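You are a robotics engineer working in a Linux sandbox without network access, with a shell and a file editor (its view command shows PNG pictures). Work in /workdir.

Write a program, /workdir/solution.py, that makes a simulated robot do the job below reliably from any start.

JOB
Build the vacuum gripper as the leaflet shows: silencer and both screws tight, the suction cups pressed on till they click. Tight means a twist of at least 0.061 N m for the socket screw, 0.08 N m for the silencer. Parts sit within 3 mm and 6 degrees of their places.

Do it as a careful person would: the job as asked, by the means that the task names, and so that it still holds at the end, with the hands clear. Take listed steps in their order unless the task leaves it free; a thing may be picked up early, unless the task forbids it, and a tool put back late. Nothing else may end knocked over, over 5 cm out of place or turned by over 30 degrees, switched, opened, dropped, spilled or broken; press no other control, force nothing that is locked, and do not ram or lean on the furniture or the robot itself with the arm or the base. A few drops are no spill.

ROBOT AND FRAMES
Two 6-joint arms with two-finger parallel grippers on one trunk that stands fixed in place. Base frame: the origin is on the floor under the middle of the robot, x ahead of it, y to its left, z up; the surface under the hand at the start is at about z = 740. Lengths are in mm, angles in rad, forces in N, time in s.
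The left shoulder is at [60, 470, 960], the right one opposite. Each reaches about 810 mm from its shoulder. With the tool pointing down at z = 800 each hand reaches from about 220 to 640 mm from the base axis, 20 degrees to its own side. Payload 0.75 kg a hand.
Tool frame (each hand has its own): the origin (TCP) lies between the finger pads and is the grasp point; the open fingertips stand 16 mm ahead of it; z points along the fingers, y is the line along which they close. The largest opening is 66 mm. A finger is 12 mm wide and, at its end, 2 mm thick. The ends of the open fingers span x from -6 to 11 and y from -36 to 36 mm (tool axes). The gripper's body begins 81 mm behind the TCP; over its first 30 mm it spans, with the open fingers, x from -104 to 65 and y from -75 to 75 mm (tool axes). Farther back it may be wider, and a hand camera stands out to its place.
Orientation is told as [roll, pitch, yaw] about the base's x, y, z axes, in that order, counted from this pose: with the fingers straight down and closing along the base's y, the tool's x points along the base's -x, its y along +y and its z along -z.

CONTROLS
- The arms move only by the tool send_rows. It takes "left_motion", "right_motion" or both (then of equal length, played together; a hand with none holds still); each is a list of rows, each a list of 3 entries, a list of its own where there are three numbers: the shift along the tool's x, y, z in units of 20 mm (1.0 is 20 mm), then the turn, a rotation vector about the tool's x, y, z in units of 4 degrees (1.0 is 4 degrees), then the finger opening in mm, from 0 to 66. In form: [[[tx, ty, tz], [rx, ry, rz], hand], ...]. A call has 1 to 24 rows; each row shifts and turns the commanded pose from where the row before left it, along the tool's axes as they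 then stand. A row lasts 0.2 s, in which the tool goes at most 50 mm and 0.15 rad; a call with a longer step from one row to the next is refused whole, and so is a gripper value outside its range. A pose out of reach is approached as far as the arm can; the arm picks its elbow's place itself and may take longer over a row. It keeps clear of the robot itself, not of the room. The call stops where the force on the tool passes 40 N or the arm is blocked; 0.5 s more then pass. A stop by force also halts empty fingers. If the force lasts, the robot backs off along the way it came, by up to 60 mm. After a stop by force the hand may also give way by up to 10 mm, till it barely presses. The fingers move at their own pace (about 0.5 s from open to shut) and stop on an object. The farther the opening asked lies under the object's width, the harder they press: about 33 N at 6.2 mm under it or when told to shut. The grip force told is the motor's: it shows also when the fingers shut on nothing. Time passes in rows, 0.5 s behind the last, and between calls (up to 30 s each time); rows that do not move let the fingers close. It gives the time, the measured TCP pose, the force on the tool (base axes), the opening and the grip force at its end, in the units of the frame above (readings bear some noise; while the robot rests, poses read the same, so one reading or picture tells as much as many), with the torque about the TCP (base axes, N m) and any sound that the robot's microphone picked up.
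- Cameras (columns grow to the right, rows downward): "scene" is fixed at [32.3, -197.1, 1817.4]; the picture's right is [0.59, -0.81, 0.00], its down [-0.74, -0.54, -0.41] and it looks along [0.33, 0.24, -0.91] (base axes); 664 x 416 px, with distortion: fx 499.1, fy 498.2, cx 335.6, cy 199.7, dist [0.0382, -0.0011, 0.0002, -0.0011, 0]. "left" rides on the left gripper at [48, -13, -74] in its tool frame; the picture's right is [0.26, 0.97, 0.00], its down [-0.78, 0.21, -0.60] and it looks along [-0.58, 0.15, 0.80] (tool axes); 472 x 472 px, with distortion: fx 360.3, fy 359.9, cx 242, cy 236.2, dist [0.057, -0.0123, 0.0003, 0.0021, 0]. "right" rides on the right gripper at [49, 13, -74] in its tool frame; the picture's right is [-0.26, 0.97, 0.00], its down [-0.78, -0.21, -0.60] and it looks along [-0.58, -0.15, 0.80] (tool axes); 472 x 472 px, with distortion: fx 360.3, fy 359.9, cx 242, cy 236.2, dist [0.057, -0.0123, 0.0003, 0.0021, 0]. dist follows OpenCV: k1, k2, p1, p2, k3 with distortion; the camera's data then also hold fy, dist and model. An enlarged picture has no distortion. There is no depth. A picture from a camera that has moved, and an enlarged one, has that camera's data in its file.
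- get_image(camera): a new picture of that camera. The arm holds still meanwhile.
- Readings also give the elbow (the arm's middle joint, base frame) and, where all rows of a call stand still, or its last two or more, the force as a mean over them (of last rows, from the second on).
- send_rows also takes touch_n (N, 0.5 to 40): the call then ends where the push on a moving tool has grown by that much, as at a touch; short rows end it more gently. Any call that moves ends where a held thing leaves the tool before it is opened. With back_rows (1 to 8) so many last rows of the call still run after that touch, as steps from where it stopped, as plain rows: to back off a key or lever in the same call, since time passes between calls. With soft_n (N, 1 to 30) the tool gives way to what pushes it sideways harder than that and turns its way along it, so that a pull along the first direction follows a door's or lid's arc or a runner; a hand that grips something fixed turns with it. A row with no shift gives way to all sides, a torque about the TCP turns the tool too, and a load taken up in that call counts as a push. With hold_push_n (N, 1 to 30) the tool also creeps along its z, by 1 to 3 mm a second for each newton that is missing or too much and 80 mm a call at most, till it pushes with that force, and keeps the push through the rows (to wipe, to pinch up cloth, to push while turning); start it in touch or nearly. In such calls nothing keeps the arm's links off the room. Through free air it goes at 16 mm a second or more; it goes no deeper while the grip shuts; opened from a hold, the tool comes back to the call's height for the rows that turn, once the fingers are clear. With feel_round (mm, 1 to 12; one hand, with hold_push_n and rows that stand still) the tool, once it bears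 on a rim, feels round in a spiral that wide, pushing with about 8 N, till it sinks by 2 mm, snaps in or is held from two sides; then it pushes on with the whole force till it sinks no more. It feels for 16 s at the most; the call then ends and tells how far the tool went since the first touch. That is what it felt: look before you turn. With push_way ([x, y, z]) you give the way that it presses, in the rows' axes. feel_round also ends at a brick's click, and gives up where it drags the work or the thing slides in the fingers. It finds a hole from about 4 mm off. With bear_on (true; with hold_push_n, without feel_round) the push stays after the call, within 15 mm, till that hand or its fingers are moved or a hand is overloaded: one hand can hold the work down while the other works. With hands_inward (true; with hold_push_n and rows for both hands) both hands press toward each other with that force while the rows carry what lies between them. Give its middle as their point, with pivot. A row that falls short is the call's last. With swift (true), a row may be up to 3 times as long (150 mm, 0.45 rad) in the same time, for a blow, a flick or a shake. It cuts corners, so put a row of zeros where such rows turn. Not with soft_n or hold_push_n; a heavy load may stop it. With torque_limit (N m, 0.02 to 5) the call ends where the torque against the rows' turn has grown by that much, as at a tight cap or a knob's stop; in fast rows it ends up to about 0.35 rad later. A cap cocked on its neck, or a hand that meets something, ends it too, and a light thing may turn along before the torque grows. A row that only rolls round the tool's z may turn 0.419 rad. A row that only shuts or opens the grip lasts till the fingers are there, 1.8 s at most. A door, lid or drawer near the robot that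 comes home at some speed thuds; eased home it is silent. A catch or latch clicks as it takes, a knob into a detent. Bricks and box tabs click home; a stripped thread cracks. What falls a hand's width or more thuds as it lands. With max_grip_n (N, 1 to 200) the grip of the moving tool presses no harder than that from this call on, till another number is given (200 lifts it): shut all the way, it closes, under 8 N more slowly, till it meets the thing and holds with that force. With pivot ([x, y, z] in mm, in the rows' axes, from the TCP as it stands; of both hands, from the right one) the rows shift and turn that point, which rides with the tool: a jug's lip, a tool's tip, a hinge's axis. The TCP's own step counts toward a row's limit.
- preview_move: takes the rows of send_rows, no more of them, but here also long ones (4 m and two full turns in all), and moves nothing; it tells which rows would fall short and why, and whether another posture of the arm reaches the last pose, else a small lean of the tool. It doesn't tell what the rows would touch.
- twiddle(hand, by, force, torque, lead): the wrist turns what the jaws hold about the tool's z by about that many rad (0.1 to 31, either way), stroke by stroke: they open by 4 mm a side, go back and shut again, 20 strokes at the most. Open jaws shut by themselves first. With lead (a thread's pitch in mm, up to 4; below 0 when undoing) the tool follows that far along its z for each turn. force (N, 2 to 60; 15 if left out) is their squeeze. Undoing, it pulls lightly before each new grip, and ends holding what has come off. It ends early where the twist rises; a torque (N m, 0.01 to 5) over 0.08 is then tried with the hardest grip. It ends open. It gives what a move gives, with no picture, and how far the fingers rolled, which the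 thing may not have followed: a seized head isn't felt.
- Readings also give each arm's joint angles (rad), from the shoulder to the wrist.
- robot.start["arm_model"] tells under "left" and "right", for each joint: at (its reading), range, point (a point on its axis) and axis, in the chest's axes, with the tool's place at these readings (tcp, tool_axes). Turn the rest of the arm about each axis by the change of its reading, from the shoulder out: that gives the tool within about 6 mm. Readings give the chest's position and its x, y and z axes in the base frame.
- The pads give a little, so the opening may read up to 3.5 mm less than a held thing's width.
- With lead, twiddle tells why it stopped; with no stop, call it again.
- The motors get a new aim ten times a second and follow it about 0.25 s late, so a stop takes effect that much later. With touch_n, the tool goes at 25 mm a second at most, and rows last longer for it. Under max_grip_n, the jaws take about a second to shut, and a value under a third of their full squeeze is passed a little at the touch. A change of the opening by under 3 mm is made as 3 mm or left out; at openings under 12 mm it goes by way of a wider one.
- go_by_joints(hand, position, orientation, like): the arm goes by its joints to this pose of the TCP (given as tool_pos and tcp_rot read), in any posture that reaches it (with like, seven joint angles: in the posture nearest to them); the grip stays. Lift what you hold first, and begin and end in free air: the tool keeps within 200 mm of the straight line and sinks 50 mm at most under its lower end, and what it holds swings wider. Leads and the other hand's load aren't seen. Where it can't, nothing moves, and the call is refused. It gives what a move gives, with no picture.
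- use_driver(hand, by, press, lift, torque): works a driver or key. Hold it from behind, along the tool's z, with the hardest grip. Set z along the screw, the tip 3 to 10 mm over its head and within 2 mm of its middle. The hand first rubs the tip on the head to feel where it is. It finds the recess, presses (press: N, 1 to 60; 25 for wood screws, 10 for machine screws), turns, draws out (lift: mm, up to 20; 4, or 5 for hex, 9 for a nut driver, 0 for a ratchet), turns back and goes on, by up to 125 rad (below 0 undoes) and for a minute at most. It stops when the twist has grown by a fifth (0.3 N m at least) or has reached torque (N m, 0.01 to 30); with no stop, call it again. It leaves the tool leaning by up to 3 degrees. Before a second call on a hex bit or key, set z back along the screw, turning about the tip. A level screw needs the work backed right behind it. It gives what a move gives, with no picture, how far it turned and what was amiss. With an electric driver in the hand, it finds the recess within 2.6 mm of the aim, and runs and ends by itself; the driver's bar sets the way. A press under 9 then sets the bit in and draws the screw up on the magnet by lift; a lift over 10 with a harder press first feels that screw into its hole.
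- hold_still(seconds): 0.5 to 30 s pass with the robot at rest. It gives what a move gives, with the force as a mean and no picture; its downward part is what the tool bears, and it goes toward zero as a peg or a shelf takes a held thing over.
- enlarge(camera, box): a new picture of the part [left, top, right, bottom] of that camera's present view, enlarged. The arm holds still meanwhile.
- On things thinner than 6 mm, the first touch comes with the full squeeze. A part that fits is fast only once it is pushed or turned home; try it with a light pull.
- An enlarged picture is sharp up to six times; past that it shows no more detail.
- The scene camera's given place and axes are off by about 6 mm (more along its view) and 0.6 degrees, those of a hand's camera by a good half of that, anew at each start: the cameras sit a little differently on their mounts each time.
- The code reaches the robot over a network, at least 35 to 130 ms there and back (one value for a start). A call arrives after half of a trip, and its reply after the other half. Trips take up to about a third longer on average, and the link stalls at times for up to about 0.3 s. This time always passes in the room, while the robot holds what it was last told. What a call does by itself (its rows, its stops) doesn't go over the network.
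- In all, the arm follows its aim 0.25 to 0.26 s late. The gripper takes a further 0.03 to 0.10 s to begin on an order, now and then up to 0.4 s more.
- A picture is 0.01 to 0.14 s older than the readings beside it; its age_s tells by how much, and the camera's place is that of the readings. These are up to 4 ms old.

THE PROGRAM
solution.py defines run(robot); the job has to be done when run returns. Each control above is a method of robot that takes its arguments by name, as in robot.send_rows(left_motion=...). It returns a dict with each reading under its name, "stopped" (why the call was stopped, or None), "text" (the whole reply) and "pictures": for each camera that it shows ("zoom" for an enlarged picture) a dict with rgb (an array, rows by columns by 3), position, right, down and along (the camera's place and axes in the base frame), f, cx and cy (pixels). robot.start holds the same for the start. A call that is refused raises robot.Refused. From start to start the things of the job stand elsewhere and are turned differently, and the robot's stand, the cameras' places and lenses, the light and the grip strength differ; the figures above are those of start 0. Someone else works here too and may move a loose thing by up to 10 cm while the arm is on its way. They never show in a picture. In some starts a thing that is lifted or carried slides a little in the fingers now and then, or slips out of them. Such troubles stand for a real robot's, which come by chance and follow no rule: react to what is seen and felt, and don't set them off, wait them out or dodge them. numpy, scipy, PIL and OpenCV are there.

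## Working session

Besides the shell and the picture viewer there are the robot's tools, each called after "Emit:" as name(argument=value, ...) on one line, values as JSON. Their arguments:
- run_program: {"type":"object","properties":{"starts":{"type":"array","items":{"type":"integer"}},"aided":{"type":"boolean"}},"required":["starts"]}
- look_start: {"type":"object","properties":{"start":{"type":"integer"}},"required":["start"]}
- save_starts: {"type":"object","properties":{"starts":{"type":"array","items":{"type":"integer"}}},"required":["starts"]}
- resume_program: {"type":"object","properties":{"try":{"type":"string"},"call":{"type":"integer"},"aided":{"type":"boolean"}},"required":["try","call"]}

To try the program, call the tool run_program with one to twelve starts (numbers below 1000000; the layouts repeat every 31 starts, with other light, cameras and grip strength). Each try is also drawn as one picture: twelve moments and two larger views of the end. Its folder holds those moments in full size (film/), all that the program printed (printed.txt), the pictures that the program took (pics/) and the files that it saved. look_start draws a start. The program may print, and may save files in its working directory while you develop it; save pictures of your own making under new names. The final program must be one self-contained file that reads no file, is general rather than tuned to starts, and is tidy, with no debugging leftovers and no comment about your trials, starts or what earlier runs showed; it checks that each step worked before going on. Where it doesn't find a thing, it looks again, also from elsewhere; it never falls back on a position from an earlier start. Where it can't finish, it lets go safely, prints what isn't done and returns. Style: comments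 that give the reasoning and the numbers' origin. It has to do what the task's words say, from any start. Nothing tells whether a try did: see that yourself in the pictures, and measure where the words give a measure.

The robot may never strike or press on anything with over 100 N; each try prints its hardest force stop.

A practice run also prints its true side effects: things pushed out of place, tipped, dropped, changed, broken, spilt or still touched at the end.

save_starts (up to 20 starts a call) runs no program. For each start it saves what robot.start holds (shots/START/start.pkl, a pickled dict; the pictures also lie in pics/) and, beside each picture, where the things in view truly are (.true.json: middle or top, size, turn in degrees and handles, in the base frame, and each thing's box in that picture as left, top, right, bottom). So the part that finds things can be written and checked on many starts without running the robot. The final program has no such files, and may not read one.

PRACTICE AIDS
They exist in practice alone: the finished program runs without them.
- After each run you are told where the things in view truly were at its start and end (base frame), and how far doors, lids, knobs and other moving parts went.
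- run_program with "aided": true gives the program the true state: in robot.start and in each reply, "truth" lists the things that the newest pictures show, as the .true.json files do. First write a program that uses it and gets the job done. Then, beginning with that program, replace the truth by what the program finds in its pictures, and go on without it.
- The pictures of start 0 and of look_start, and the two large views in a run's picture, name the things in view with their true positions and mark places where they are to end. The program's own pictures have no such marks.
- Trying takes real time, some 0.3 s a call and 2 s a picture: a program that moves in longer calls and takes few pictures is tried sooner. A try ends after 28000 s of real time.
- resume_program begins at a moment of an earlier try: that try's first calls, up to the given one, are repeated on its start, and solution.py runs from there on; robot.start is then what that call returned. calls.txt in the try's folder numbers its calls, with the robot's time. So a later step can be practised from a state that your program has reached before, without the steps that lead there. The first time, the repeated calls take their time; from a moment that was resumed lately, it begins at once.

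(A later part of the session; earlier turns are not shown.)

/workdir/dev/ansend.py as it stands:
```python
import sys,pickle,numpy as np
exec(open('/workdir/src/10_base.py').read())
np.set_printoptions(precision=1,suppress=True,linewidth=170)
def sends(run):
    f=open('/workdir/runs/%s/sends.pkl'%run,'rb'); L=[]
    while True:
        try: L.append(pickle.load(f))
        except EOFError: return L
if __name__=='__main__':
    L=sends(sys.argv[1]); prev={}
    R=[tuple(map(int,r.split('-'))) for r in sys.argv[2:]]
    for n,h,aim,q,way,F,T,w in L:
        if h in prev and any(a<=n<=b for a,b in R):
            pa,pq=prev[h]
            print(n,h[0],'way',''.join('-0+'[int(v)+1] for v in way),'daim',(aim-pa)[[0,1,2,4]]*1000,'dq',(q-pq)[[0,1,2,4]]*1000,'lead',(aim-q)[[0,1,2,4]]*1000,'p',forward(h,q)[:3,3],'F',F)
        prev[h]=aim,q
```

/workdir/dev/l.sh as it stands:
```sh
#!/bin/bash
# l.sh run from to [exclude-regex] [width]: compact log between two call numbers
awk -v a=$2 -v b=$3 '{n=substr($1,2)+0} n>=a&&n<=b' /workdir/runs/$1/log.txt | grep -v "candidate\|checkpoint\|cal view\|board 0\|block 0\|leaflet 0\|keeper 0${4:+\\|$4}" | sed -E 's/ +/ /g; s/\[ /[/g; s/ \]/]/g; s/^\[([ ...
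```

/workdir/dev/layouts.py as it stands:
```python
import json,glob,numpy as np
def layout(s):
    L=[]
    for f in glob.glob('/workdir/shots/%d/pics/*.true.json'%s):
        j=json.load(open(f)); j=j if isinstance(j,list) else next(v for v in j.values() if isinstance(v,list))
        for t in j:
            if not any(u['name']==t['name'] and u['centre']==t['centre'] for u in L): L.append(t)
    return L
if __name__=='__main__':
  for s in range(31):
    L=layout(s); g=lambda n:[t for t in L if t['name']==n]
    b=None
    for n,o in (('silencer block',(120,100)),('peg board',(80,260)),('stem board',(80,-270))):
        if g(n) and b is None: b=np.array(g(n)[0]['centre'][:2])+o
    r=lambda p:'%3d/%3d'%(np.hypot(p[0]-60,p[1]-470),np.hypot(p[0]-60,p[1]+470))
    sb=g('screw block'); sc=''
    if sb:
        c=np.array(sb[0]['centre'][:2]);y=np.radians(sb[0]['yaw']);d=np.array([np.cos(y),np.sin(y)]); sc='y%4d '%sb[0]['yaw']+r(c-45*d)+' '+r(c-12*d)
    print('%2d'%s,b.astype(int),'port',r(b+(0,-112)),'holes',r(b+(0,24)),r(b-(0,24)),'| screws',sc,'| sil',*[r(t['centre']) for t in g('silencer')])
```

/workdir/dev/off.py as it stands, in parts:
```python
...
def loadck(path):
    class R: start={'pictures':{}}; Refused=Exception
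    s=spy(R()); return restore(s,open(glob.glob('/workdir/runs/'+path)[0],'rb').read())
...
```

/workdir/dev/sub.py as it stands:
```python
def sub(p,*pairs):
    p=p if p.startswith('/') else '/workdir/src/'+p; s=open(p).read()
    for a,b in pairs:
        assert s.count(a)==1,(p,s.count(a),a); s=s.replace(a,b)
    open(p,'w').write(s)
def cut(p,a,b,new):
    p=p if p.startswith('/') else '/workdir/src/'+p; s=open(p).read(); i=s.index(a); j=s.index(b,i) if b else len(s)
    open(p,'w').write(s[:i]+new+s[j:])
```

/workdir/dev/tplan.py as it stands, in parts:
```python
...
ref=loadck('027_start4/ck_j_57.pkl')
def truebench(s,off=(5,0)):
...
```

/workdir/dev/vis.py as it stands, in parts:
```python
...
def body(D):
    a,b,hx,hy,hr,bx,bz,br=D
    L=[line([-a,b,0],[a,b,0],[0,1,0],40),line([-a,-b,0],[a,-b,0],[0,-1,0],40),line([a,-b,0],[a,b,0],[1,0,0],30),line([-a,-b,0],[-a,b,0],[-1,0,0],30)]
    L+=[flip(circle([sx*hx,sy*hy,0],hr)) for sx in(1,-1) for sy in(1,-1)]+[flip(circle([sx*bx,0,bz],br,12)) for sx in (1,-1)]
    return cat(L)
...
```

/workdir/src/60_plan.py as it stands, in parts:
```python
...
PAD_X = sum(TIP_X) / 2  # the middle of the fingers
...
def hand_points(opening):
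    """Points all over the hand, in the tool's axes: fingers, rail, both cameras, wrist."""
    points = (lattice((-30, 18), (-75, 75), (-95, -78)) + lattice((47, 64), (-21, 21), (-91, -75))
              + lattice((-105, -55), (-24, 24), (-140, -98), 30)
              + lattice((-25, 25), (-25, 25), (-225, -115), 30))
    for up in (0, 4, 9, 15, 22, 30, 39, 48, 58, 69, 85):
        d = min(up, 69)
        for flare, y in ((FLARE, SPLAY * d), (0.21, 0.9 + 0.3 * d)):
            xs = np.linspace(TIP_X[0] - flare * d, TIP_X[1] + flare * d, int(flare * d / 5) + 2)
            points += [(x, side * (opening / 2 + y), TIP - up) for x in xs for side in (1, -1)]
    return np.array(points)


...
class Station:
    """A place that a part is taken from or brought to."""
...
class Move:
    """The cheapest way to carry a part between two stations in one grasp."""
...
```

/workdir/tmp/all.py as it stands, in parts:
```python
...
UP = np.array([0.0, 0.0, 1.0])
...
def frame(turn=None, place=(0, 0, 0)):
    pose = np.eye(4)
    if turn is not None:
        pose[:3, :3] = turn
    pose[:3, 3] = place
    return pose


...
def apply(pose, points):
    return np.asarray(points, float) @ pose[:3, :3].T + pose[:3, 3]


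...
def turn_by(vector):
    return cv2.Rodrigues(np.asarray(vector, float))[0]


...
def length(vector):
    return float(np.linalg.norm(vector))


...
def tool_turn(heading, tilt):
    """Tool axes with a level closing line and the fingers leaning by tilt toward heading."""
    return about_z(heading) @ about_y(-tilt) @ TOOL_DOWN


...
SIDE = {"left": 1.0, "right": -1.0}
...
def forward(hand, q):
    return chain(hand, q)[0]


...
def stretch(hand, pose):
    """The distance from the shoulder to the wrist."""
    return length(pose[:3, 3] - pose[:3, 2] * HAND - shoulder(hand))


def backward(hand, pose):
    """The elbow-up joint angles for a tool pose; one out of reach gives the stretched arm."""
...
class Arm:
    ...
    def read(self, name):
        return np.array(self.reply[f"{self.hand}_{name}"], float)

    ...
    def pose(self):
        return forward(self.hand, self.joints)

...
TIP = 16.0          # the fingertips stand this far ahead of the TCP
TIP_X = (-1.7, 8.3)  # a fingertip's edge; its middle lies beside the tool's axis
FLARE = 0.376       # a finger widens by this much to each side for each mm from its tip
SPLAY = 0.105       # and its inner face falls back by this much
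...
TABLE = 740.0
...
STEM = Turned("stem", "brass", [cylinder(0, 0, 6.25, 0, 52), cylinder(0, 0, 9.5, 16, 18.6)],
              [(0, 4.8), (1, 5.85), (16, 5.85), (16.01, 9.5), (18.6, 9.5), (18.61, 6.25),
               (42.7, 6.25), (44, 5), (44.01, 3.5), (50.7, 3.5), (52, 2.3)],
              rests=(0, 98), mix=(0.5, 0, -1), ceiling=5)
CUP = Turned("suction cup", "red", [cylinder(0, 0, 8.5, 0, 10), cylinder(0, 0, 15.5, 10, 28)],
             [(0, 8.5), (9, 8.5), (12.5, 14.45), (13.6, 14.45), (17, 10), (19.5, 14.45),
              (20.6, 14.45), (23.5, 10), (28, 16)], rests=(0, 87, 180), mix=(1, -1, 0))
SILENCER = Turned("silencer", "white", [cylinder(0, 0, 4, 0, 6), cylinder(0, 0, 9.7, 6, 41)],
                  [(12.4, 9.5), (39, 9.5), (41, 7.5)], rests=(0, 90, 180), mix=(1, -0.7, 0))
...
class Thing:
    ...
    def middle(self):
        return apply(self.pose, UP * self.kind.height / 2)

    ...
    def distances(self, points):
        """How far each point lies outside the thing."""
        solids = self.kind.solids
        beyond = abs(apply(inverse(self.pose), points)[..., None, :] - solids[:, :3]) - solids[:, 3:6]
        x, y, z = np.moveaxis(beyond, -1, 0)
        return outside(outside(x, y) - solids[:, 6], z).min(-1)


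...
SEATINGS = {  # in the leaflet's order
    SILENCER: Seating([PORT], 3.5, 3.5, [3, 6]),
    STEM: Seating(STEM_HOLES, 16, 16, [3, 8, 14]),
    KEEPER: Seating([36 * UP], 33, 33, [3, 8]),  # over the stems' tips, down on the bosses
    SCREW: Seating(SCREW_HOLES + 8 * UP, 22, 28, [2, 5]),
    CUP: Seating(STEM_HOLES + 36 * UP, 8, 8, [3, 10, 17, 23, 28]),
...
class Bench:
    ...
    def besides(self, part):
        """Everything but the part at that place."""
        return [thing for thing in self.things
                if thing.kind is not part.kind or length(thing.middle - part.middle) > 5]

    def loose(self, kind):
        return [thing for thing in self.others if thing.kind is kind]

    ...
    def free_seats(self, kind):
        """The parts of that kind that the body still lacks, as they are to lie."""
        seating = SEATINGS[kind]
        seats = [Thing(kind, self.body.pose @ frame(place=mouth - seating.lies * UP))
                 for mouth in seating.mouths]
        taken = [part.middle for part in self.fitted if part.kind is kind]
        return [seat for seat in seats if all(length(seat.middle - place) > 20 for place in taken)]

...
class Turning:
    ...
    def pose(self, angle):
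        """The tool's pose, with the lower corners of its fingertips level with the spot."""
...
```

```bash
cd /workdir && cat > tmp/t10.py <<'EOF'
exec(open('/workdir/dev/ansend.py').read().split("if __name__")[0])
for s in (1,2,4,5,7,9,10,11,14,21,27,28):
    prev={}; D=[]
    for n,h,aim,q,way,F,T,w in sends('028_start%d'%s):
        if h in prev:
            pa,pq,pw=prev[h]
            if abs(aim-pa)[:5].max()<1e-4 and not way.any() and not pw.any():
                D.append((*(forward(h,q)-forward(h,pq))[:3,3],stretch(h,forward(h,q)),w))
        prev[h]=aim,q,way
    D=np.array(D)
    if len(D):
        out=[]
        for st in np.unique((D[:,3]/25).round()*25):
            E=D[abs(D[:,3]-st)<=12.5]
            if len(E)>12: out.append('st%d n%d sd %s'%(st,len(E),E[:,:3].std(0).round(2).tolist()))
        print(s,out)
EOF
python3 tmp/t10.py
```

```text
1 ['st500 n124 sd [0.26, 0.44, 0.14]', 'st525 n115 sd [0.75, 0.89, 0.31]', 'st575 n69 sd [0.35, 0.72, 0.54]']
2 ['st475 n68 sd [0.76, 0.68, 0.22]']
4 ['st575 n54 sd [0.94, 0.83, 0.37]']
5 ['st575 n24 sd [0.45, 0.43, 0.92]']
7 ['st475 n108 sd [0.59, 0.56, 0.17]', 'st525 n99 sd [0.57, 0.66, 0.23]', 'st575 n69 sd [0.78, 0.69, 0.58]']
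9 ['st575 n68 sd [0.88, 0.98, 0.34]']
10 ['st425 n67 sd [0.41, 0.33, 0.14]', 'st500 n99 sd [0.34, 0.27, 0.18]', 'st525 n103 sd [0.53, 0.43, 0.28]']
11 ['st425 n68 sd [0.31, 0.31, 0.12]', 'st475 n14 sd [0.59, 0.38, 0.2]', 'st500 n87 sd [0.59, 0.42, 0.2]', 'st525 n115 sd [0.47, 0.36, 0.16]']
14 ['st500 n70 sd [0.6, 0.68, 0.2]', 'st550 n94 sd [0.72, 0.66, 0.53]', 'st575 n112 sd [0.8, 0.86, 0.61]']
21 ['st500 n67 sd [0.81, 0.51, 0.27]', 'st550 n118 sd [0.76, 0.42, 0.18]', 'st575 n102 sd [0.58, 0.44, 0.51]']
27 ['st525 n72 sd [0.41, 0.66, 0.22]', 'st575 n199 sd [0.75, 0.63, 0.73]']
28 ['st575 n120 sd [0.95, 0.88, 0.61]', 'st600 n49 sd [1.28, 1.32, 0.62]']
```

```bash
cd /workdir; grep -h "out of reach" runs/028_start{11,27}/log.txt | cut -c1-300;  cat > tmp/t9.py <<'EOF'
exec(open('/workdir/tmp/t8.py').read().split('for run,ck')[0])
def dense(opening,fl,sl):
    P=[]
    for up in np.arange(0,86,1.0):
        d=min(up,69)
        for y in np.linspace(SPLAY*d,min(1+sl*d,26),8):
            P+=[(x,s*(opening/2+y),TIP-up) for x in np.linspace(TIP_X[0]-fl*d,TIP_X[1]+fl*d,25) for s in (1,-1)]
    return np.array(P)
for run,ck,ns in (('028_start2',257,(262,271)),('028_start14',640,(646,656)),('028_start28',57,(62,71)),('028_start28',73,(133,143))):
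    job=loadck(run+'/ck_j_%d.pkl'%ck)
    A={a.hand:a for a in job.arms}
    for n,h,aim,q,way,F,T,w in sends(run):
        if n in ns:
            tool=forward(h,q+A[h].offsets); out=[]
            for fl,sl in ((.376,.4),(.376,.44),(.4,.42)):
                P=dense(w,fl,sl); d=job.bench.body.distances(apply(tool,P)); out.append('%.1f at %s'%(d.min(),P[d.argmin()].round(0)))
            print(run,n,out)
EOF
python3 tmp/t9.py; dev/l.sh 028_start14 710 745 'candidate|board|block|leaflet'| cut -c1-150; dev/l.sh 028_start28 198 222 'candidate|board|block|leaflet'| cut -c1-150
```

```text
[228 355s v50]   > send_ro l 24  [453.0, 280.7, 982.5] F [3.3, -1.2, 1.5] Tz 0.0 w 28.0 0.0 {'left hand out of reach, approached as far as the arm can': 'row 17 (row 17: joint 5 at its end (1 is at the shoulder); short by 8.0 mm and 0.035 rad)'}
[390 586s v93]   > send_ro l 2  [474.7, -43.1, 758.1] F [5.5, -1.1, 27.8] Tz 0.03 w 25.5 29.6 {'left hand out of reach, approached as far as the arm can': 'row 1 (row 1: joint 2 at its end (1 is at the shoulder); short by 6.0 mm and 0.017 rad)'}
028_start2 262 ['0.5 at [-13.  27. -14.]', '-0.4 at [ -7.  29. -16.]', '-0.0 at [-10.  28. -15.]']
028_start2 271 ['0.4 at [-12.  26. -15.]', '-0.5 at [-11.  27. -15.]', '-0.1 at [-14.  26. -14.]']
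028_start14 646 ['1.1 at [-22. -41. -37.]', '-0.2 at [-21. -43. -36.]', '-0.3 at [-23. -42. -37.]']
028_start14 656 ['1.1 at [-22. -41. -38.]', '-0.1 at [-22. -43. -37.]', '-0.1 at [-23. -42. -38.]']
028_start28 62 ['1.2 at [-17.  30. -25.]', '0.3 at [-17.  31. -24.]', '0.0 at [-18.  31. -25.]']
028_start28 71 ['1.1 at [-17.  30. -25.]', '0.2 at [-17.  31. -24.]', '-0.0 at [-18.  30. -25.]']
028_start28 133 ['1.3 at [-20.  33. -33.]', '0.1 at [-19.  34. -31.]', '0.2 at [-21.  34. -33.]']
028_start28 143 ['1.5 at [-20.  33. -33.]', '0.4 at [-20.  34. -32.]', '0.2 at [-21.  34. -33.]']
713v104 MOVE suction cup right [609. -81. 754.] -> [350. 40. 754.] RELAY w 31 cost 12.4 pick 32/584 [0.4 0.9 -0.9] put 32/506 [-0.7 0.7 1.3]
716v106 sight [-0.4 0.29 0.] [0.14 -0.1 0.72 -0.] 130 0.98 0.99 [603. -75. 754.] t0 y-97.0
720v106 at grasp [0.05 1.02 -0.02]
721v106 width 24.5 26.2 [-0.85 2.02 -0.01]
724v107 hold [0.1 -1. 0.2] 1deg 94 0.82 [346.3 39.3 783.] [339. 43. 784.] t1 y-143.0
727v107 hover [-0.14 -0.4 2.01]
728v107 sink 2 [1.53 0.66 -0.35] [0.6 1.5 1.7] 24.5
729v107 sink 2 [1.43 0.66 -0.55] [-0.8 -1.2 4.2] 24.5
732v107 MOVE suction cup right [352. 40. 754.] -> [535. -53. 844.] w 30 cost 0.8 pick 24/517 [-0.3 0.7 0.8] put 24/556 [0. 0.9 -0.1]
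735v109 sight [-0.64 -0.36 -0.05] [-0.02 -0.24 0.9 -0.] 122 0.98 0.99 [344. 44. 754.] t0 y-144.0
738v109 at grasp [0.06 0.69 -0.15]
739v109 width 23.8 25.7 [0.8 -0. -0.37]
742v110 hold [-1.6 0.5 -0.8] -2deg 64 0.83 [535.9 -49.9 874.9] [531. -45. 875.] t4 y-131.0
743v111 body [0.3 -0.66 0.01] 29 0.97
200v82 MOVE silencer left [594. 47. 760.] -> [410. 20. 760.] RELAY w 19 cost 11.1 pick 32/579 [0.3 0.8 -0.5] put 32/493 [-0.7 0.7 1.4]
203v84 sight [0.44 0.15 0.02] [-0.14 -0.09 0.38 -0.] 95 0.99 0.99 [588. 52. 761.] t0 y76.0
206v84 at grasp [1.01 -0.39 0.62]
207v84 width 17.6 33.0 [1.08 -0.53 0.09]
210v85 hold [-0.1 0. -0.2] -0deg 69 0.96 [408.8 19.8 786.8] [403. 22. 786.] t1 y121.0
216v85 hover [-0.24 -0.47 3.66]
217v85 sink 2 [0.7 -2.13 0.6] [-1.1 1.5 5.8] 17.6
218v85 sink 2 [0.71 -2.13 0.59] [-2.1 3.4 6.1] 17.6
221v85 MOVE silencer right [411. 17. 760.] -> [500. -65. 808.] w 19 cost 0.1 pick 16/547 [-0.1 0.9 0.2] put 16/546 [0. 0.9 -0.]
```

```bash
cd /workdir; dev/l.sh 028_start27 370 400 | cut -c1-150; python3 dev/ansend.py 028_start27 384-394 | cut -c1-175; python3 - <<'EOF'
import pickle
d=pickle.load(open('/workdir/shots/0/start.pkl','rb'))
print([j['range'] for j in d['arm_model']['left']['joints']] if 'joints' in d['arm_model']['left'] else d['arm_model']['left'].keys())
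EOF
```

```text
371v92 sight [1.41 -0.24 -1.11] [1.41 -0.24 -1.11 -0.] 174 0.95 0.90 [618. 18. 756.] t0 y-98.0
376v92 at grasp [0.84 0.43 -0.32]
377v92 width 25.3 29.2 [0.61 -0.01 -0.46]
381v93 hold [0.4 -0. 0.3] 1deg 2 0.02 [437.3 -80.3 773.] [433. -70. 792.] t48 y-177.0
381v93 hold [-11.1 -0.1 -19.3] -58deg 40 0.38 [436.6 -72.9 793.5] [433. -70. 792.] t48 y-177.0
390v93 > send_ro l 2 [474.7, -43.1, 758.1] F [5.5, -1.1, 27.8] Tz 0.03 w 25.5 29.6 {'left hand out of reach, approached as far as the arm can': 'row 1
392v93 hover [-4.56 0.36 -1.35]
393v93 sink 2 [0.12 0.05 -1.69] [3.1 -0.5 26.9] 25.3
394v93 sink 2 [0.12 0.15 -1.69] [1.7 -0.5 27.5] 25.3
397v93 MOVE keeper right [426. -80. 744.] -> [549. -156. 808.] w 30 cost 2.9 pick 16/500 [-0.3 0.8 1.1] put 16/557 [0.3 1.1 -1.2]
384 l way ++---- daim [-0.   0.2 -0.4  0. ] dq [  1.2   5.4 -11.9   0.9] lead [  5.2  11.8   8.9 -20.3] p [483.7 -44.2 775.4] F [-13.2  19.4  22.6]
385 l way ++--+- daim [ -0.2   5.3 -11.9  14.6] dq [ 0.7  3.   3.7 -6.6] lead [ 4.3 14.2 -6.7  0.9] p [483.1 -44.6 773. ] F [-2.9  9.5 20.7]
386 l way ++--++ daim [ 0.3 -1.   3.7 -3.8] dq [-0.2  2.5 -5.8  5.5] lead [ 4.8 10.7  2.8 -8.3] p [483.1 -44.6 773. ] F [-2.5  8.8 22.7]
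387 l way ++--++ daim [-0.2  2.6 -5.8  4.9] dq [ 1.4 -0.1 -3.4  3.6] lead [ 3.1 13.4  0.4 -7. ] p [482.9 -44.4 773.1] F [-1.2  6.8 23.9]
388 l way ++-++- daim [ 0.1  1.3 -3.4  2.9] dq [-2.3  4.9 -8.3  9.2] lead [  5.5   9.8   5.3 -13.4] p [483.  -44.3 773. ] F [-1.8  9.6 27.7]
389 l way ++--++ daim [-0.6  3.9 -8.3  7.1] dq [-0.7 -1.   5.7 -3.7] lead [ 5.6 14.8 -8.7 -2.5] p [482.8 -44.  772.3] F [11.2 -1.9 31.2]
390 l way ++--++ daim [ 0.1 -2.3  5.7 -4.6] dq [ 8.3 16.   8.7  0.8] lead [ -2.7  -3.5 -11.7  -7.9] p [474.7 -43.1 758.1] F [ 5.5 -1.1 27.8]
391 l way -+--++ daim [-4.5  5.7 -4.1  4.7] dq [ 0.8  0.  -0.9 -0. ] lead [ -8.    2.1 -14.9  -3.1] p [474.7 -43.1 758. ] F [10.6 -7.8 24.5]
392 l way -+-+++ daim [ 0.1  0.  -0.2  0.1] dq [-1.5  3.1 -6.8  9.2] lead [ -6.4  -0.9  -8.3 -12.3] p [474.5 -43.  758.3] F [-1.1  0.8 21.1]
393 l way 0+-+-- daim [ 6.4 10.1  7.6 -5.6] dq [-1.1  0.2  1.8 -1.3] lead [  1.1   9.   -2.5 -16.6] p [474.6 -43.  758.2] F [ 3.1 -0.5 26.9]
394 l way 0+-+-- daim [ 0.   3.7 -1.6 -1.6] dq [-0.1 -0.1  0.2  0.3] lead [  1.3  12.9  -4.4 -18.5] p [474.6 -42.9 758.2] F [ 1.7 -0.5 27.5]
dict_keys(['at', 'range', 'point', 'axis', 'slides', 'tcp', 'tool_axes'])
```

```bash
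cd /workdir && for d in runs/028_start* runs/027_start{4,15}; do echo "== $d"; awk '/MOVE keeper/{p=1} /MOVE screw|MOVE stem/{p=0} p&&/MOVE|hold|width|TROUBLE/' $d/log.txt | sed 's/  */ /g' | cut -c1-140; done
```

```text
== runs/028_start1
[253 372s v55] MOVE keeper left [536. 420. 756.] -> [448. 149. 808.] w 30 cost 2.5 pick 0/480 [-0. 0.9 1.3] put 0/509 [-0. 1.1 -0.9]
[263 386s v57] width 29.4 26.6 [0.25 0.16 0.03]
[267 396s v58] hold [-0.1 -0. -0.3] -0deg 100 0.97 [446.4 147.7 861.8] [445. 149. 863.] t1 y89.0
== runs/028_start10
[259 390s v55] MOVE keeper left [410. 170. 756.] -> [398. -99. 808.] w 26 cost 4.6 pick 32/333 [-1.2 0.5 -1. ] put 32/555 [-0.6 1.1 -1.7]
[268 406s v57] width 25.4 29.8 [-1.09 0.08 -0.87]
[270 410s v57] TROUBLE stopped in row 4 (left hand): the held thing left the tool; the commanded pose is now the measured one
[327 487s v83] MOVE keeper left [402. 170. 756.] -> [398. -99. 808.] w 26 cost 4.6 pick 24/570 [0.3 1.5 0.7] put 24/565 [-0.4 1.1 -1.8]
[336 506s v85] width 25.4 29.8 [-0.37 -0. 0.01]
[340 516s v86] hold [-0.9 0.1 2.2] -4deg 80 0.85 [396.5 -98.8 861.8] [ 394. -100. 863.] t4 y89.0
== runs/028_start11
[257 394s v55] MOVE keeper left [416. 136. 756.] -> [396. -99. 808.] w 26 cost 4.3 pick 32/365 [-1.1 0.6 -1.1] put 32/554 [-0.6 1.1 -1.7]
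[264 405s v57] width 25.5 26.2 [-0.79 -2.11 -0.89]
[267 411s v58] hold [0.3 0.1 0.5] -1deg 98 0.96 [401.1 -98.1 857. ] [ 401. -100. 858.] t1 y-90.0
== runs/028_start14
[260 376s v55] MOVE keeper left [560. 76. 756.] -> [ 500. -105. 808.] w 26 cost 6.3 pick 48/511 [-1.1 0.9 2. ] put 48/582 [-0.9 1. 1.5]
[271 391s v57] width 25.5 25.8 [-1.08 0.02 -0.23]
[274 397s v58] hold [-0.8 0.3 0.4] 0deg 57 0.67 [ 504.9 -104.5 862.5] [ 498. -100. 863.] t0 y-90.0
[274 397s v58] hold [-1.6 0.5 1.8] -0deg 58 0.68 [ 506.4 -104.3 862.2] [ 498. -100. 863.] t0 y-90.0
== runs/028_start2
== runs/028_start21
[282 443s v58] MOVE keeper left [458. 208. 756.] -> [447. -48. 808.] w 30 cost 4.1 pick 24/536 [-0.3 1.4 -0.7] put 24/581 [0.3 1.1 2.3]
[292 457s v60] width 29.5 27.9 [ 1.41 -0.8 -0.73]
[296 468s v61] hold [ 0.2 -0. -0.2] -0deg 133 0.97 [449.1 -46.7 863.3] [448. -50. 865.] t1 y91.0
== runs/028_start27
[367 553s v90] MOVE keeper left [622. 12. 756.] -> [430. -80. 744.] RELAY w 26 cost 13.9 pick 40/563 [-0.7 0.6 1. ] put 40/577 [ 0.7 0.8 -1.
[377 568s v92] width 25.3 29.2 [ 0.61 -0.01 -0.46]
[381 576s v93] hold [ 0.4 -0. 0.3] 1deg 2 0.02 [437.3 -80.3 773. ] [433. -70. 792.] t48 y-177.0
[381 576s v93] hold [-11.1 -0.1 -19.3] -58deg 40 0.38 [436.6 -72.9 793.5] [433. -70. 792.] t48 y-177.0
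[397 594s v93] MOVE keeper right [426. -80. 744.] -> [ 549. -156. 808.] w 30 cost 2.9 pick 16/500 [-0.3 0.8 1.1] put 16/557 [ 0.3 1.1 -1.2]
[410 613s v95] width 29.4 29.0 [ 0.34 0.86 -0.38]
[413 620s v96] hold [-0.2 0.2 0. ] -0deg 95 0.95 [ 549. -156.7 864.2] [ 546. -151. 865.] t0 y-90.0
== runs/028_start28
[432 646s v114] MOVE keeper left [554. 296. 756.] -> [501. 47. 808.] w 30 cost 3.2 pick 24/491 [ 0.5 0.9 -1.6] put 24/562 [ 0.4 1. -1.1]
[440 657s v116] width 29.2 32.9 [-0.94 -0.51 -0.26]
[443 663s v117] hold [0.3 0.4 0.4] -0deg 95 0.97 [500.7 46. 866.4] [495. 50. 867.] t0 y-90.0
== runs/028_start4
[282 413s v56] MOVE keeper left [666. 102. 756.] -> [552. -52. 808.] w 26 cost 6.0 pick 40/542 [-0.4 0.4 0.6] put 40/576 [-0.7 1. 1.3]
[293 430s v58] width 25.2 33.0 [ 0.04 -0.31 -0.21]
[296 436s v59] hold [-0.1 -0.3 0.1] -0deg 70 0.70 [553. -53.1 865.8] [546. -52. 867.] t0 y-91.0
[296 436s v59] hold [-0.5 -0.2 0.9] -0deg 71 0.71 [553.8 -53. 865.5] [546. -52. 867.] t0 y-91.0
== runs/028_start5
== runs/028_start7
[249 385s v55] MOVE keeper left [408. 344. 756.] -> [394. 98. 808.] w 30 cost 2.5 pick 0/371 [-0. 0.7 -1.3] put 0/506 [-0. 1.1 -0.7]
[257 398s v57] width 29.4 29.1 [ 0.06 -0.59 0.22]
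[260 404s v58] hold [1. 0.2 2.8] 0deg 110 0.98 [397. 100.5 856.2] [398. 102. 857.] t1 y-90.0
== runs/028_start9
[289 424s v58] MOVE keeper left [560. 146. 756.] -> [498. 1. 808.] w 26 cost 3.7 pick 16/504 [-0.3 0.8 1.1] put 16/552 [-0.2 1.1 1. ]
[296 435s v60] width 25.2 33.1 [ 1.07 0.28 -0.32]
[299 440s v61] hold [0.1 0.1 0.2] -0deg 98 0.94 [497.1 -0.5 866.3] [494. -2. 865.] t2 y-90.0
== runs/027_start4
[234 354s v56] MOVE keeper left [666. 102. 756.] -> [551. -53. 808.] w 26 cost 6.0 pick 40/542 [-0.4 0.4 0.6] put 40/576 [-0.7 1. 1.3]
[242 368s v58] width 25.2 33.1 [ 0.51 0.38 -0.39]
[245 374s v59] hold [-0.13 -0.03 0.51 -0.07 -0.16 -0.16] 71 0.71 [551.12 -52.68 863.96] t0.5 [544. -51. 865.] t0 y-90.0
== runs/027_start15
[364 517s v59] MOVE keeper left [584. 284. 756.] -> [552. 46. 808.] w 26 cost 3.7 pick 16/476 [ 0. 0.6 -0.1] put 16/558 [-0.2 1.1 0.8]
[374 531s v61] width 25.4 22.7 [ 0.83 0.45 -0.46]
[377 537s v62] hold [-0.47 0.09 0.24 0. -0. 0.02] 98 0.93 [553.34 44.52 863.58] t0.2 [546. 48. 865.] t0 y-90.0
```

```bash
cd /workdir && python3 - <<'EOF'
exec(open('/workdir/dev/sub.py').read())
sub('60_plan.py',
('''    for up in (0, 4, 9, 15, 22, 30, 39, 48, 58, 69, 85):
        d = min(up, 69)
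        for flare, y in ((FLARE, SPLAY * d), (0.21, 0.9 + 0.3 * d)):
            xs = np.linspace(TIP_X[0] - flare * d, TIP_X[1] + flare * d, int(flare * d / 5) + 2)
            points += [(x, side * (opening / 2 + y), TIP - up) for x in xs for side in (1, -1)]
    return np.array(points)
''','''    for up in (0, 4, 9, 15, 21, 27, 33, 39, 45, 51, 57, 63, 69, 85):
        spread = 0.4 * min(up, 69)
        xs = np.linspace(TIP_X[0] - spread, TIP_X[1] + spread, int(spread / 5) + 2)
        points += [(x, side * (opening / 2 + y), TIP - up) for x in xs for side in (1, -1)
                   for y in (SPLAY * min(up, 69), min(1 + 0.42 * up, 26))]
    return np.array(points)
'''))
EOF
cat > dev/tcramp.py <<'EOF'
# hardship of each loose part: with the bare body, with everything fitted; and without loose neighbours
import sys
args=sys.argv[1:]; sys.argv=['x']
exec(open('/workdir/dev/tplan.py').read().split("if __name__")[0])
for s in map(int,args):
    b=truebench(s); out=[]; ghost=[]; gone=[]
    for k in SEATINGS:
        ghost+=b.free_seats(k)
        for p in b.loose(k):
            def h(things):
                S=Station(p,things); m=Move(ref.arms,S,S); return np.inf if np.isinf(m.cost) else (m.cost+m.grasp.cost)/2
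            now=h(b.besides(p)); later=h([t for t in b.besides(p)+ghost if t not in gone])
            if max(now,later)>4: out.append('%s(%d,%d | %d,%d) now %.1f later %.1f alone %.1f'%(k.name[:4],*p.middle[:2],*(p.middle-b.body.middle)[:2],now,later,h([b.body])))
        gone+=b.loose(k)
    print(s,'; '.join(out),flush=True)
EOF
export OMP_NUM_THREADS=1; (python3 dev/tcramp.py $(seq 0 15) > tmp/c1.txt 2>&1 &  python3 dev/tcramp.py $(seq 16 30) > tmp/c2.txt 2>&1; wait); cat tmp/c1.txt tmp/c2.txt
```

```text
0 
1 
2 stem(527,-65 | 77,35) now 5.8 later 6.1 alone 5.8
3 
4 suct(657,-89 | 107,-39) now inf later inf alone inf
5 
6 
7 
8 suct(441,-110 | 41,-110) now 4.9 later 4.9 alone 1.5
9 sile(643,-18 | 143,-18) now 8.0 later 8.0 alone 7.6
10 sile(432,-188 | 32,-88) now 6.3 later 6.7 alone 6.3
11 
12 stem(641,-3 | 141,-3) now inf later inf alone inf; suct(604,-60 | 104,-60) now 5.8 later 6.3 alone 5.6
13 
14 suct(608,-75 | 108,25) now 7.9 later inf alone 7.9
15 
16 
17 sile(523,58 | 73,58) now 7.7 later 7.7 alone 7.4
18 
19 suct(520,-16 | 70,-66) now inf later inf alone inf
20 
21 stem(423,189 | -27,239) now 5.4 later 5.4 alone 2.9
22 stem(560,-17 | 60,83) now 4.7 later 4.7 alone 4.7; suct(642,-66 | 142,34) now 5.7 later 6.2 alone 5.7
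23 suct(496,-39 | 96,-39) now 2.7 later 5.0 alone 2.5
24 stem(579,-59 | 29,91) now 6.5 later 6.5 alone 5.9
25 
26 stem(407,-247 | -43,-97) now 3.1 later 4.5 alone 3.1
27 
28 sile(593,52 | 93,2) now inf later inf alone inf
29 
30 suct(645,66 | 95,-84) now inf later inf alone inf
```

```bash
cd /workdir && grep -n "0.42" src/60_plan.py; cat > tmp/t11.py <<'EOF'
import sys
sys.argv=['x']
exec(open('/workdir/dev/tplan.py').read().split("if __name__")[0])
for s,k,xy in ((4,CUP,(657,-89)),(12,STEM,(641,-3)),(19,CUP,(520,-16)),(28,SILENCER,(593,52)),(30,CUP,(645,66)),(14,CUP,(608,-75))):
    b=truebench(s); p=min(b.loose(k),key=lambda t:length(t.middle[:2]-xy)); things=b.besides(p)
    things=[t for t in things if t.distances(p.middle)<200]
    print(s,k.name,'body',b.body.middle[:2],[(t.kind.name,(t.middle-p.middle)[:2].round().tolist()) for t in things if t.distances(p.middle)<90])
    spots={CUP:[(27,31+7)],STEM:[(40,12.5+7),(49,7+7)],SILENCER:[(36,19+7)]}[k]
    for hgt,op in spots:
      P=hand_points(op)
      for lim in (593,600):
        res={}
        for side in (0,0.15,-0.15,0.3,-0.3):
            best=(-99,)
            for hand in SIDE:
                for tilt in np.arange(-1.5,1.51,0.06):
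                    for hd in np.arange(-1.6,1.6,0.06):
                        turn=tool_turn(hd+np.pi*(tilt<0),tilt)@turn_by(np.array([side,0,0]))
                        tool=frame(turn,p.pose[:3,3]+UP*hgt-turn@(PAD_X+2.5*np.sin(2*tilt),0,TIP-2.5))
                        if stretch(hand,tool)>lim or (stretch(hand,tool)<lim-25 and abs(tilt)<0.9): continue
                        W=apply(tool,P); c=min([t.distances(W).min() for t in things]+[W[:,2].min()-TABLE])
                        best=max(best,(round(c,1),hand[0],round(np.degrees(tilt)),round(np.degrees(hd)),round(backward(hand,tool)[1],2),round(backward(hand,tool)[4],2)))
            res[side]=best
        f=lambda r:' '.join(str(v) for v in r)
        print('   h',hgt,'lim',lim,'| level:',f(res[0]),'| 9deg:',f(max(res[.15],res[-.15])),'| 17deg:',f(max(res[.3],res[-.3])))
EOF
OMP_NUM_THREADS=1 python3 tmp/t11.py
```

```text
31:                   for y in (SPLAY * min(up, 69), min(1 + 0.42 * up, 26))]
4 suction cup body [550. -50.] [('body', [-107.0, 39.0])]
   h 27 lim 593 | level: -0.4 r 55 73 1.28 0.85 | 9deg: 0.2 r -55 63 1.28 0.84 | 17deg: 4.4 r 31 -2 1.18 0.71
   h 27 lim 600 | level: 2.6 r -55 77 1.35 0.94 | 9deg: 3.6 r -31 1 1.25 0.87 | 17deg: 8.1 r 28 -2 1.24 0.84
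12 stem body [500.   0.] [('body', [-141.0, 3.0]), ('leaflet', [134.0, 70.0]), ('suction cup', [-37.0, -57.0])]
   h 40 lim 593 | level: 15.8 r 58 63 1.26 0.54 | 9deg: 16.2 r 58 53 1.26 0.53 | 17deg: 15.4 l 58 -44 1.28 0.54
   h 40 lim 600 | level: 18.6 r 55 63 1.28 0.59 | 9deg: 18.4 r 58 56 1.3 0.61 | 17deg: 19.4 r 55 46 1.33 0.66
   h 49 lim 593 | level: 21.0 r 58 63 1.24 0.54 | 9deg: 21.7 r 62 56 1.26 0.58 | 17deg: 21.7 r 58 46 1.27 0.6
   h 49 lim 600 | level: 24.8 r 58 66 1.28 0.63 | 9deg: 26.0 r 52 73 1.28 0.65 | 17deg: 25.3 r 58 49 1.33 0.69
19 suction cup body [450.  50.] [('body', [-70.0, 66.0])]
   h 27 lim 593 | level: -2.7 r 72 91 1.14 1.0 | 9deg: -1.9 r 69 91 1.23 1.12 | 17deg: 8.5 r 0 -30 1.11 1.05
   h 27 lim 600 | level: -2.2 l -21 -23 1.22 1.12 | 9deg: 0.7 r -10 -16 1.21 1.23 | 17deg: 8.5 r 0 -30 1.11 1.05
28 silencer body [500.  50.] [('body', [-93.0, -2.0])]
   h 36 lim 593 | level: 3.7 l 72 -92 1.35 1.13 | 9deg: 6.7 l 24 -6 1.14 0.94 | 17deg: 11.1 l -17 -6 1.14 0.97
   h 36 lim 600 | level: 3.9 l 48 -92 1.29 1.12 | 9deg: 9.2 l -21 -6 1.18 1.03 | 17deg: 12.8 l 17 -9 1.2 1.05
30 suction cup body [550. 150.] [('body', [-95.0, 84.0]), ('silencer', [-28.0, -59.0])]
   h 27 lim 593 | level: -0.3 l 38 -30 1.15 0.62 | 9deg: 1.8 l 34 -23 1.2 0.72 | 17deg: -2.8 l 34 -13 1.16 0.62
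   h 27 lim 600 | level: 3.7 l 34 -30 1.22 0.77 | 9deg: 2.4 l -31 -19 1.23 0.82 | 17deg: 2.6 l 31 -16 1.23 0.79
14 suction cup body [ 500. -100.] [('body', [-108.0, -25.0]), ('silencer', [14.0, -61.0])]
   h 27 lim 593 | level: 5.0 r -28 5 1.18 0.98 | 9deg: 10.7 r 24 5 1.14 0.91 | 17deg: 13.6 r -17 5 1.15 0.94
   h 27 lim 600 | level: 7.7 r -41 87 1.28 1.09 | 9deg: 14.3 r 21 5 1.22 1.05 | 17deg: 13.6 r 17 5 1.19 0.99
```

```bash
cd /workdir && cat > tmp/t11.py <<'EOF'
import sys
sys.argv=['x']
exec(open('/workdir/dev/tplan.py').read().split("if __name__")[0])
for s,k,xy in ((4,CUP,(657,-89)),(12,STEM,(641,-3)),(19,CUP,(520,-16)),(28,SILENCER,(593,52)),(30,CUP,(645,66)),(14,CUP,(608,-75))):
    b=truebench(s); p=min(b.loose(k),key=lambda t:length(t.middle[:2]-xy)); things=b.besides(p)
    things=[t for t in things if t.distances(p.middle)<200]
    print(s,k.name)
    for hgt,w in {CUP:[(25,30)],STEM:[(39,12.5),(47,7)],SILENCER:[(35.5,19)]}[k]:
        op=w+7; P=hand_points(op); res={}
        for lean in (0,0.15,0.3,0.45,0.6):
            best=(-99,)
            for hand,side in itertools.product(SIDE,{lean,-lean}):
                for tilt in np.arange(-1.5,1.51,0.06):
                    for hd in np.arange(-2,2,0.06):
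                        turn=tool_turn(hd+np.pi*(tilt<0),tilt)@turn_by(np.array([side,0,0]))
                        # the higher fingertip comes to that height, with a point 1.5 mm inside its lower corner
                        x=PAD_X+3.5*np.clip(3*tilt,-1,1)
                        tool=frame(turn,p.pose[:3,3]+UP*(hgt-abs(turn[2,1])*w/2)-turn@(x,0,TIP-2.5*abs(np.sin(tilt))))
                        st=stretch(hand,tool)
                        if st>597 or st<540: continue
                        q=backward(hand,tool)
                        if q[1]>1.205 or q[4]<.25: continue
                        W=apply(tool,P); c=min([t.distances(W).min() for t in things]+[W[:,2].min()-TABLE])
                        best=max(best,(round(c,1),hand[0],round(np.degrees(tilt)),round(np.degrees(hd)),round(st),round(q[1],2),round(q[4],2)))
            res[lean]=best
        print('   h',hgt,' | '.join(' '.join(str(v) for v in r) for r in res.values()))
EOF
OMP_NUM_THREADS=1 python3 tmp/t11.py
```

```text
4 suction cup
   h 25 -2.8 r 55 68 580 1.2 0.71 | -1.3 r 34 13 590 1.18 0.7 | 2.8 r 31 2 591 1.19 0.7 | 8.2 r -24 -5 590 1.19 0.72 | 5.8 r -24 -1 586 1.19 0.68
12 stem
   h 39 10.9 r 62 57 578 1.2 0.38 | 11.4 r 55 64 583 1.2 0.38 | 8.5 r 52 74 586 1.2 0.4 | 4.4 r 62 26 572 1.19 0.34 | 0.5 r 65 16 566 1.19 0.36
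   h 47 15.4 r 58 57 582 1.19 0.41 | 17.8 r 55 68 586 1.2 0.45 | 16.4 r 52 74 585 1.18 0.41 | 12.4 r 45 85 589 1.2 0.46 | 6.5 r 65 19 568 1.19 0.41
19 suction cup
   h 25 -1.5 r 65 99 565 1.18 1.07 | -0.7 r 45 112 576 1.14 1.03 | 6.9 r 0 -36 584 1.1 1.02 | 2.1 r 0 -25 561 1.0 0.76 | 0.5 r 48 57 573 1.18 1.04
28 silencer
   h 35.5 4.4 l -28 -8 594 1.17 1.0 | 9.7 l -21 -8 597 1.18 1.04 | 13.3 l -17 -8 593 1.16 0.99 | 15.8 l -14 -11 597 1.2 1.05 | 14.4 l -17 -15 589 1.17 0.96
30 suction cup
   h 25 -0.9 l 38 -32 586 1.15 0.61 | -0.1 l 34 -22 593 1.2 0.72 | -6.9 l 34 -8 585 1.16 0.6 | -5.9 l 28 -1 592 1.2 0.7 | -10.2 l -21 6 588 1.2 0.69
14 suction cup
   h 25 6.4 r -28 2 596 1.2 1.02 | 13.6 r -21 6 595 1.18 1.0 | 11.1 r 21 6 587 1.14 0.86 | 4.0 r 21 2 574 1.09 0.72 | 0.1 r 0 -18 584 1.15 0.87
```

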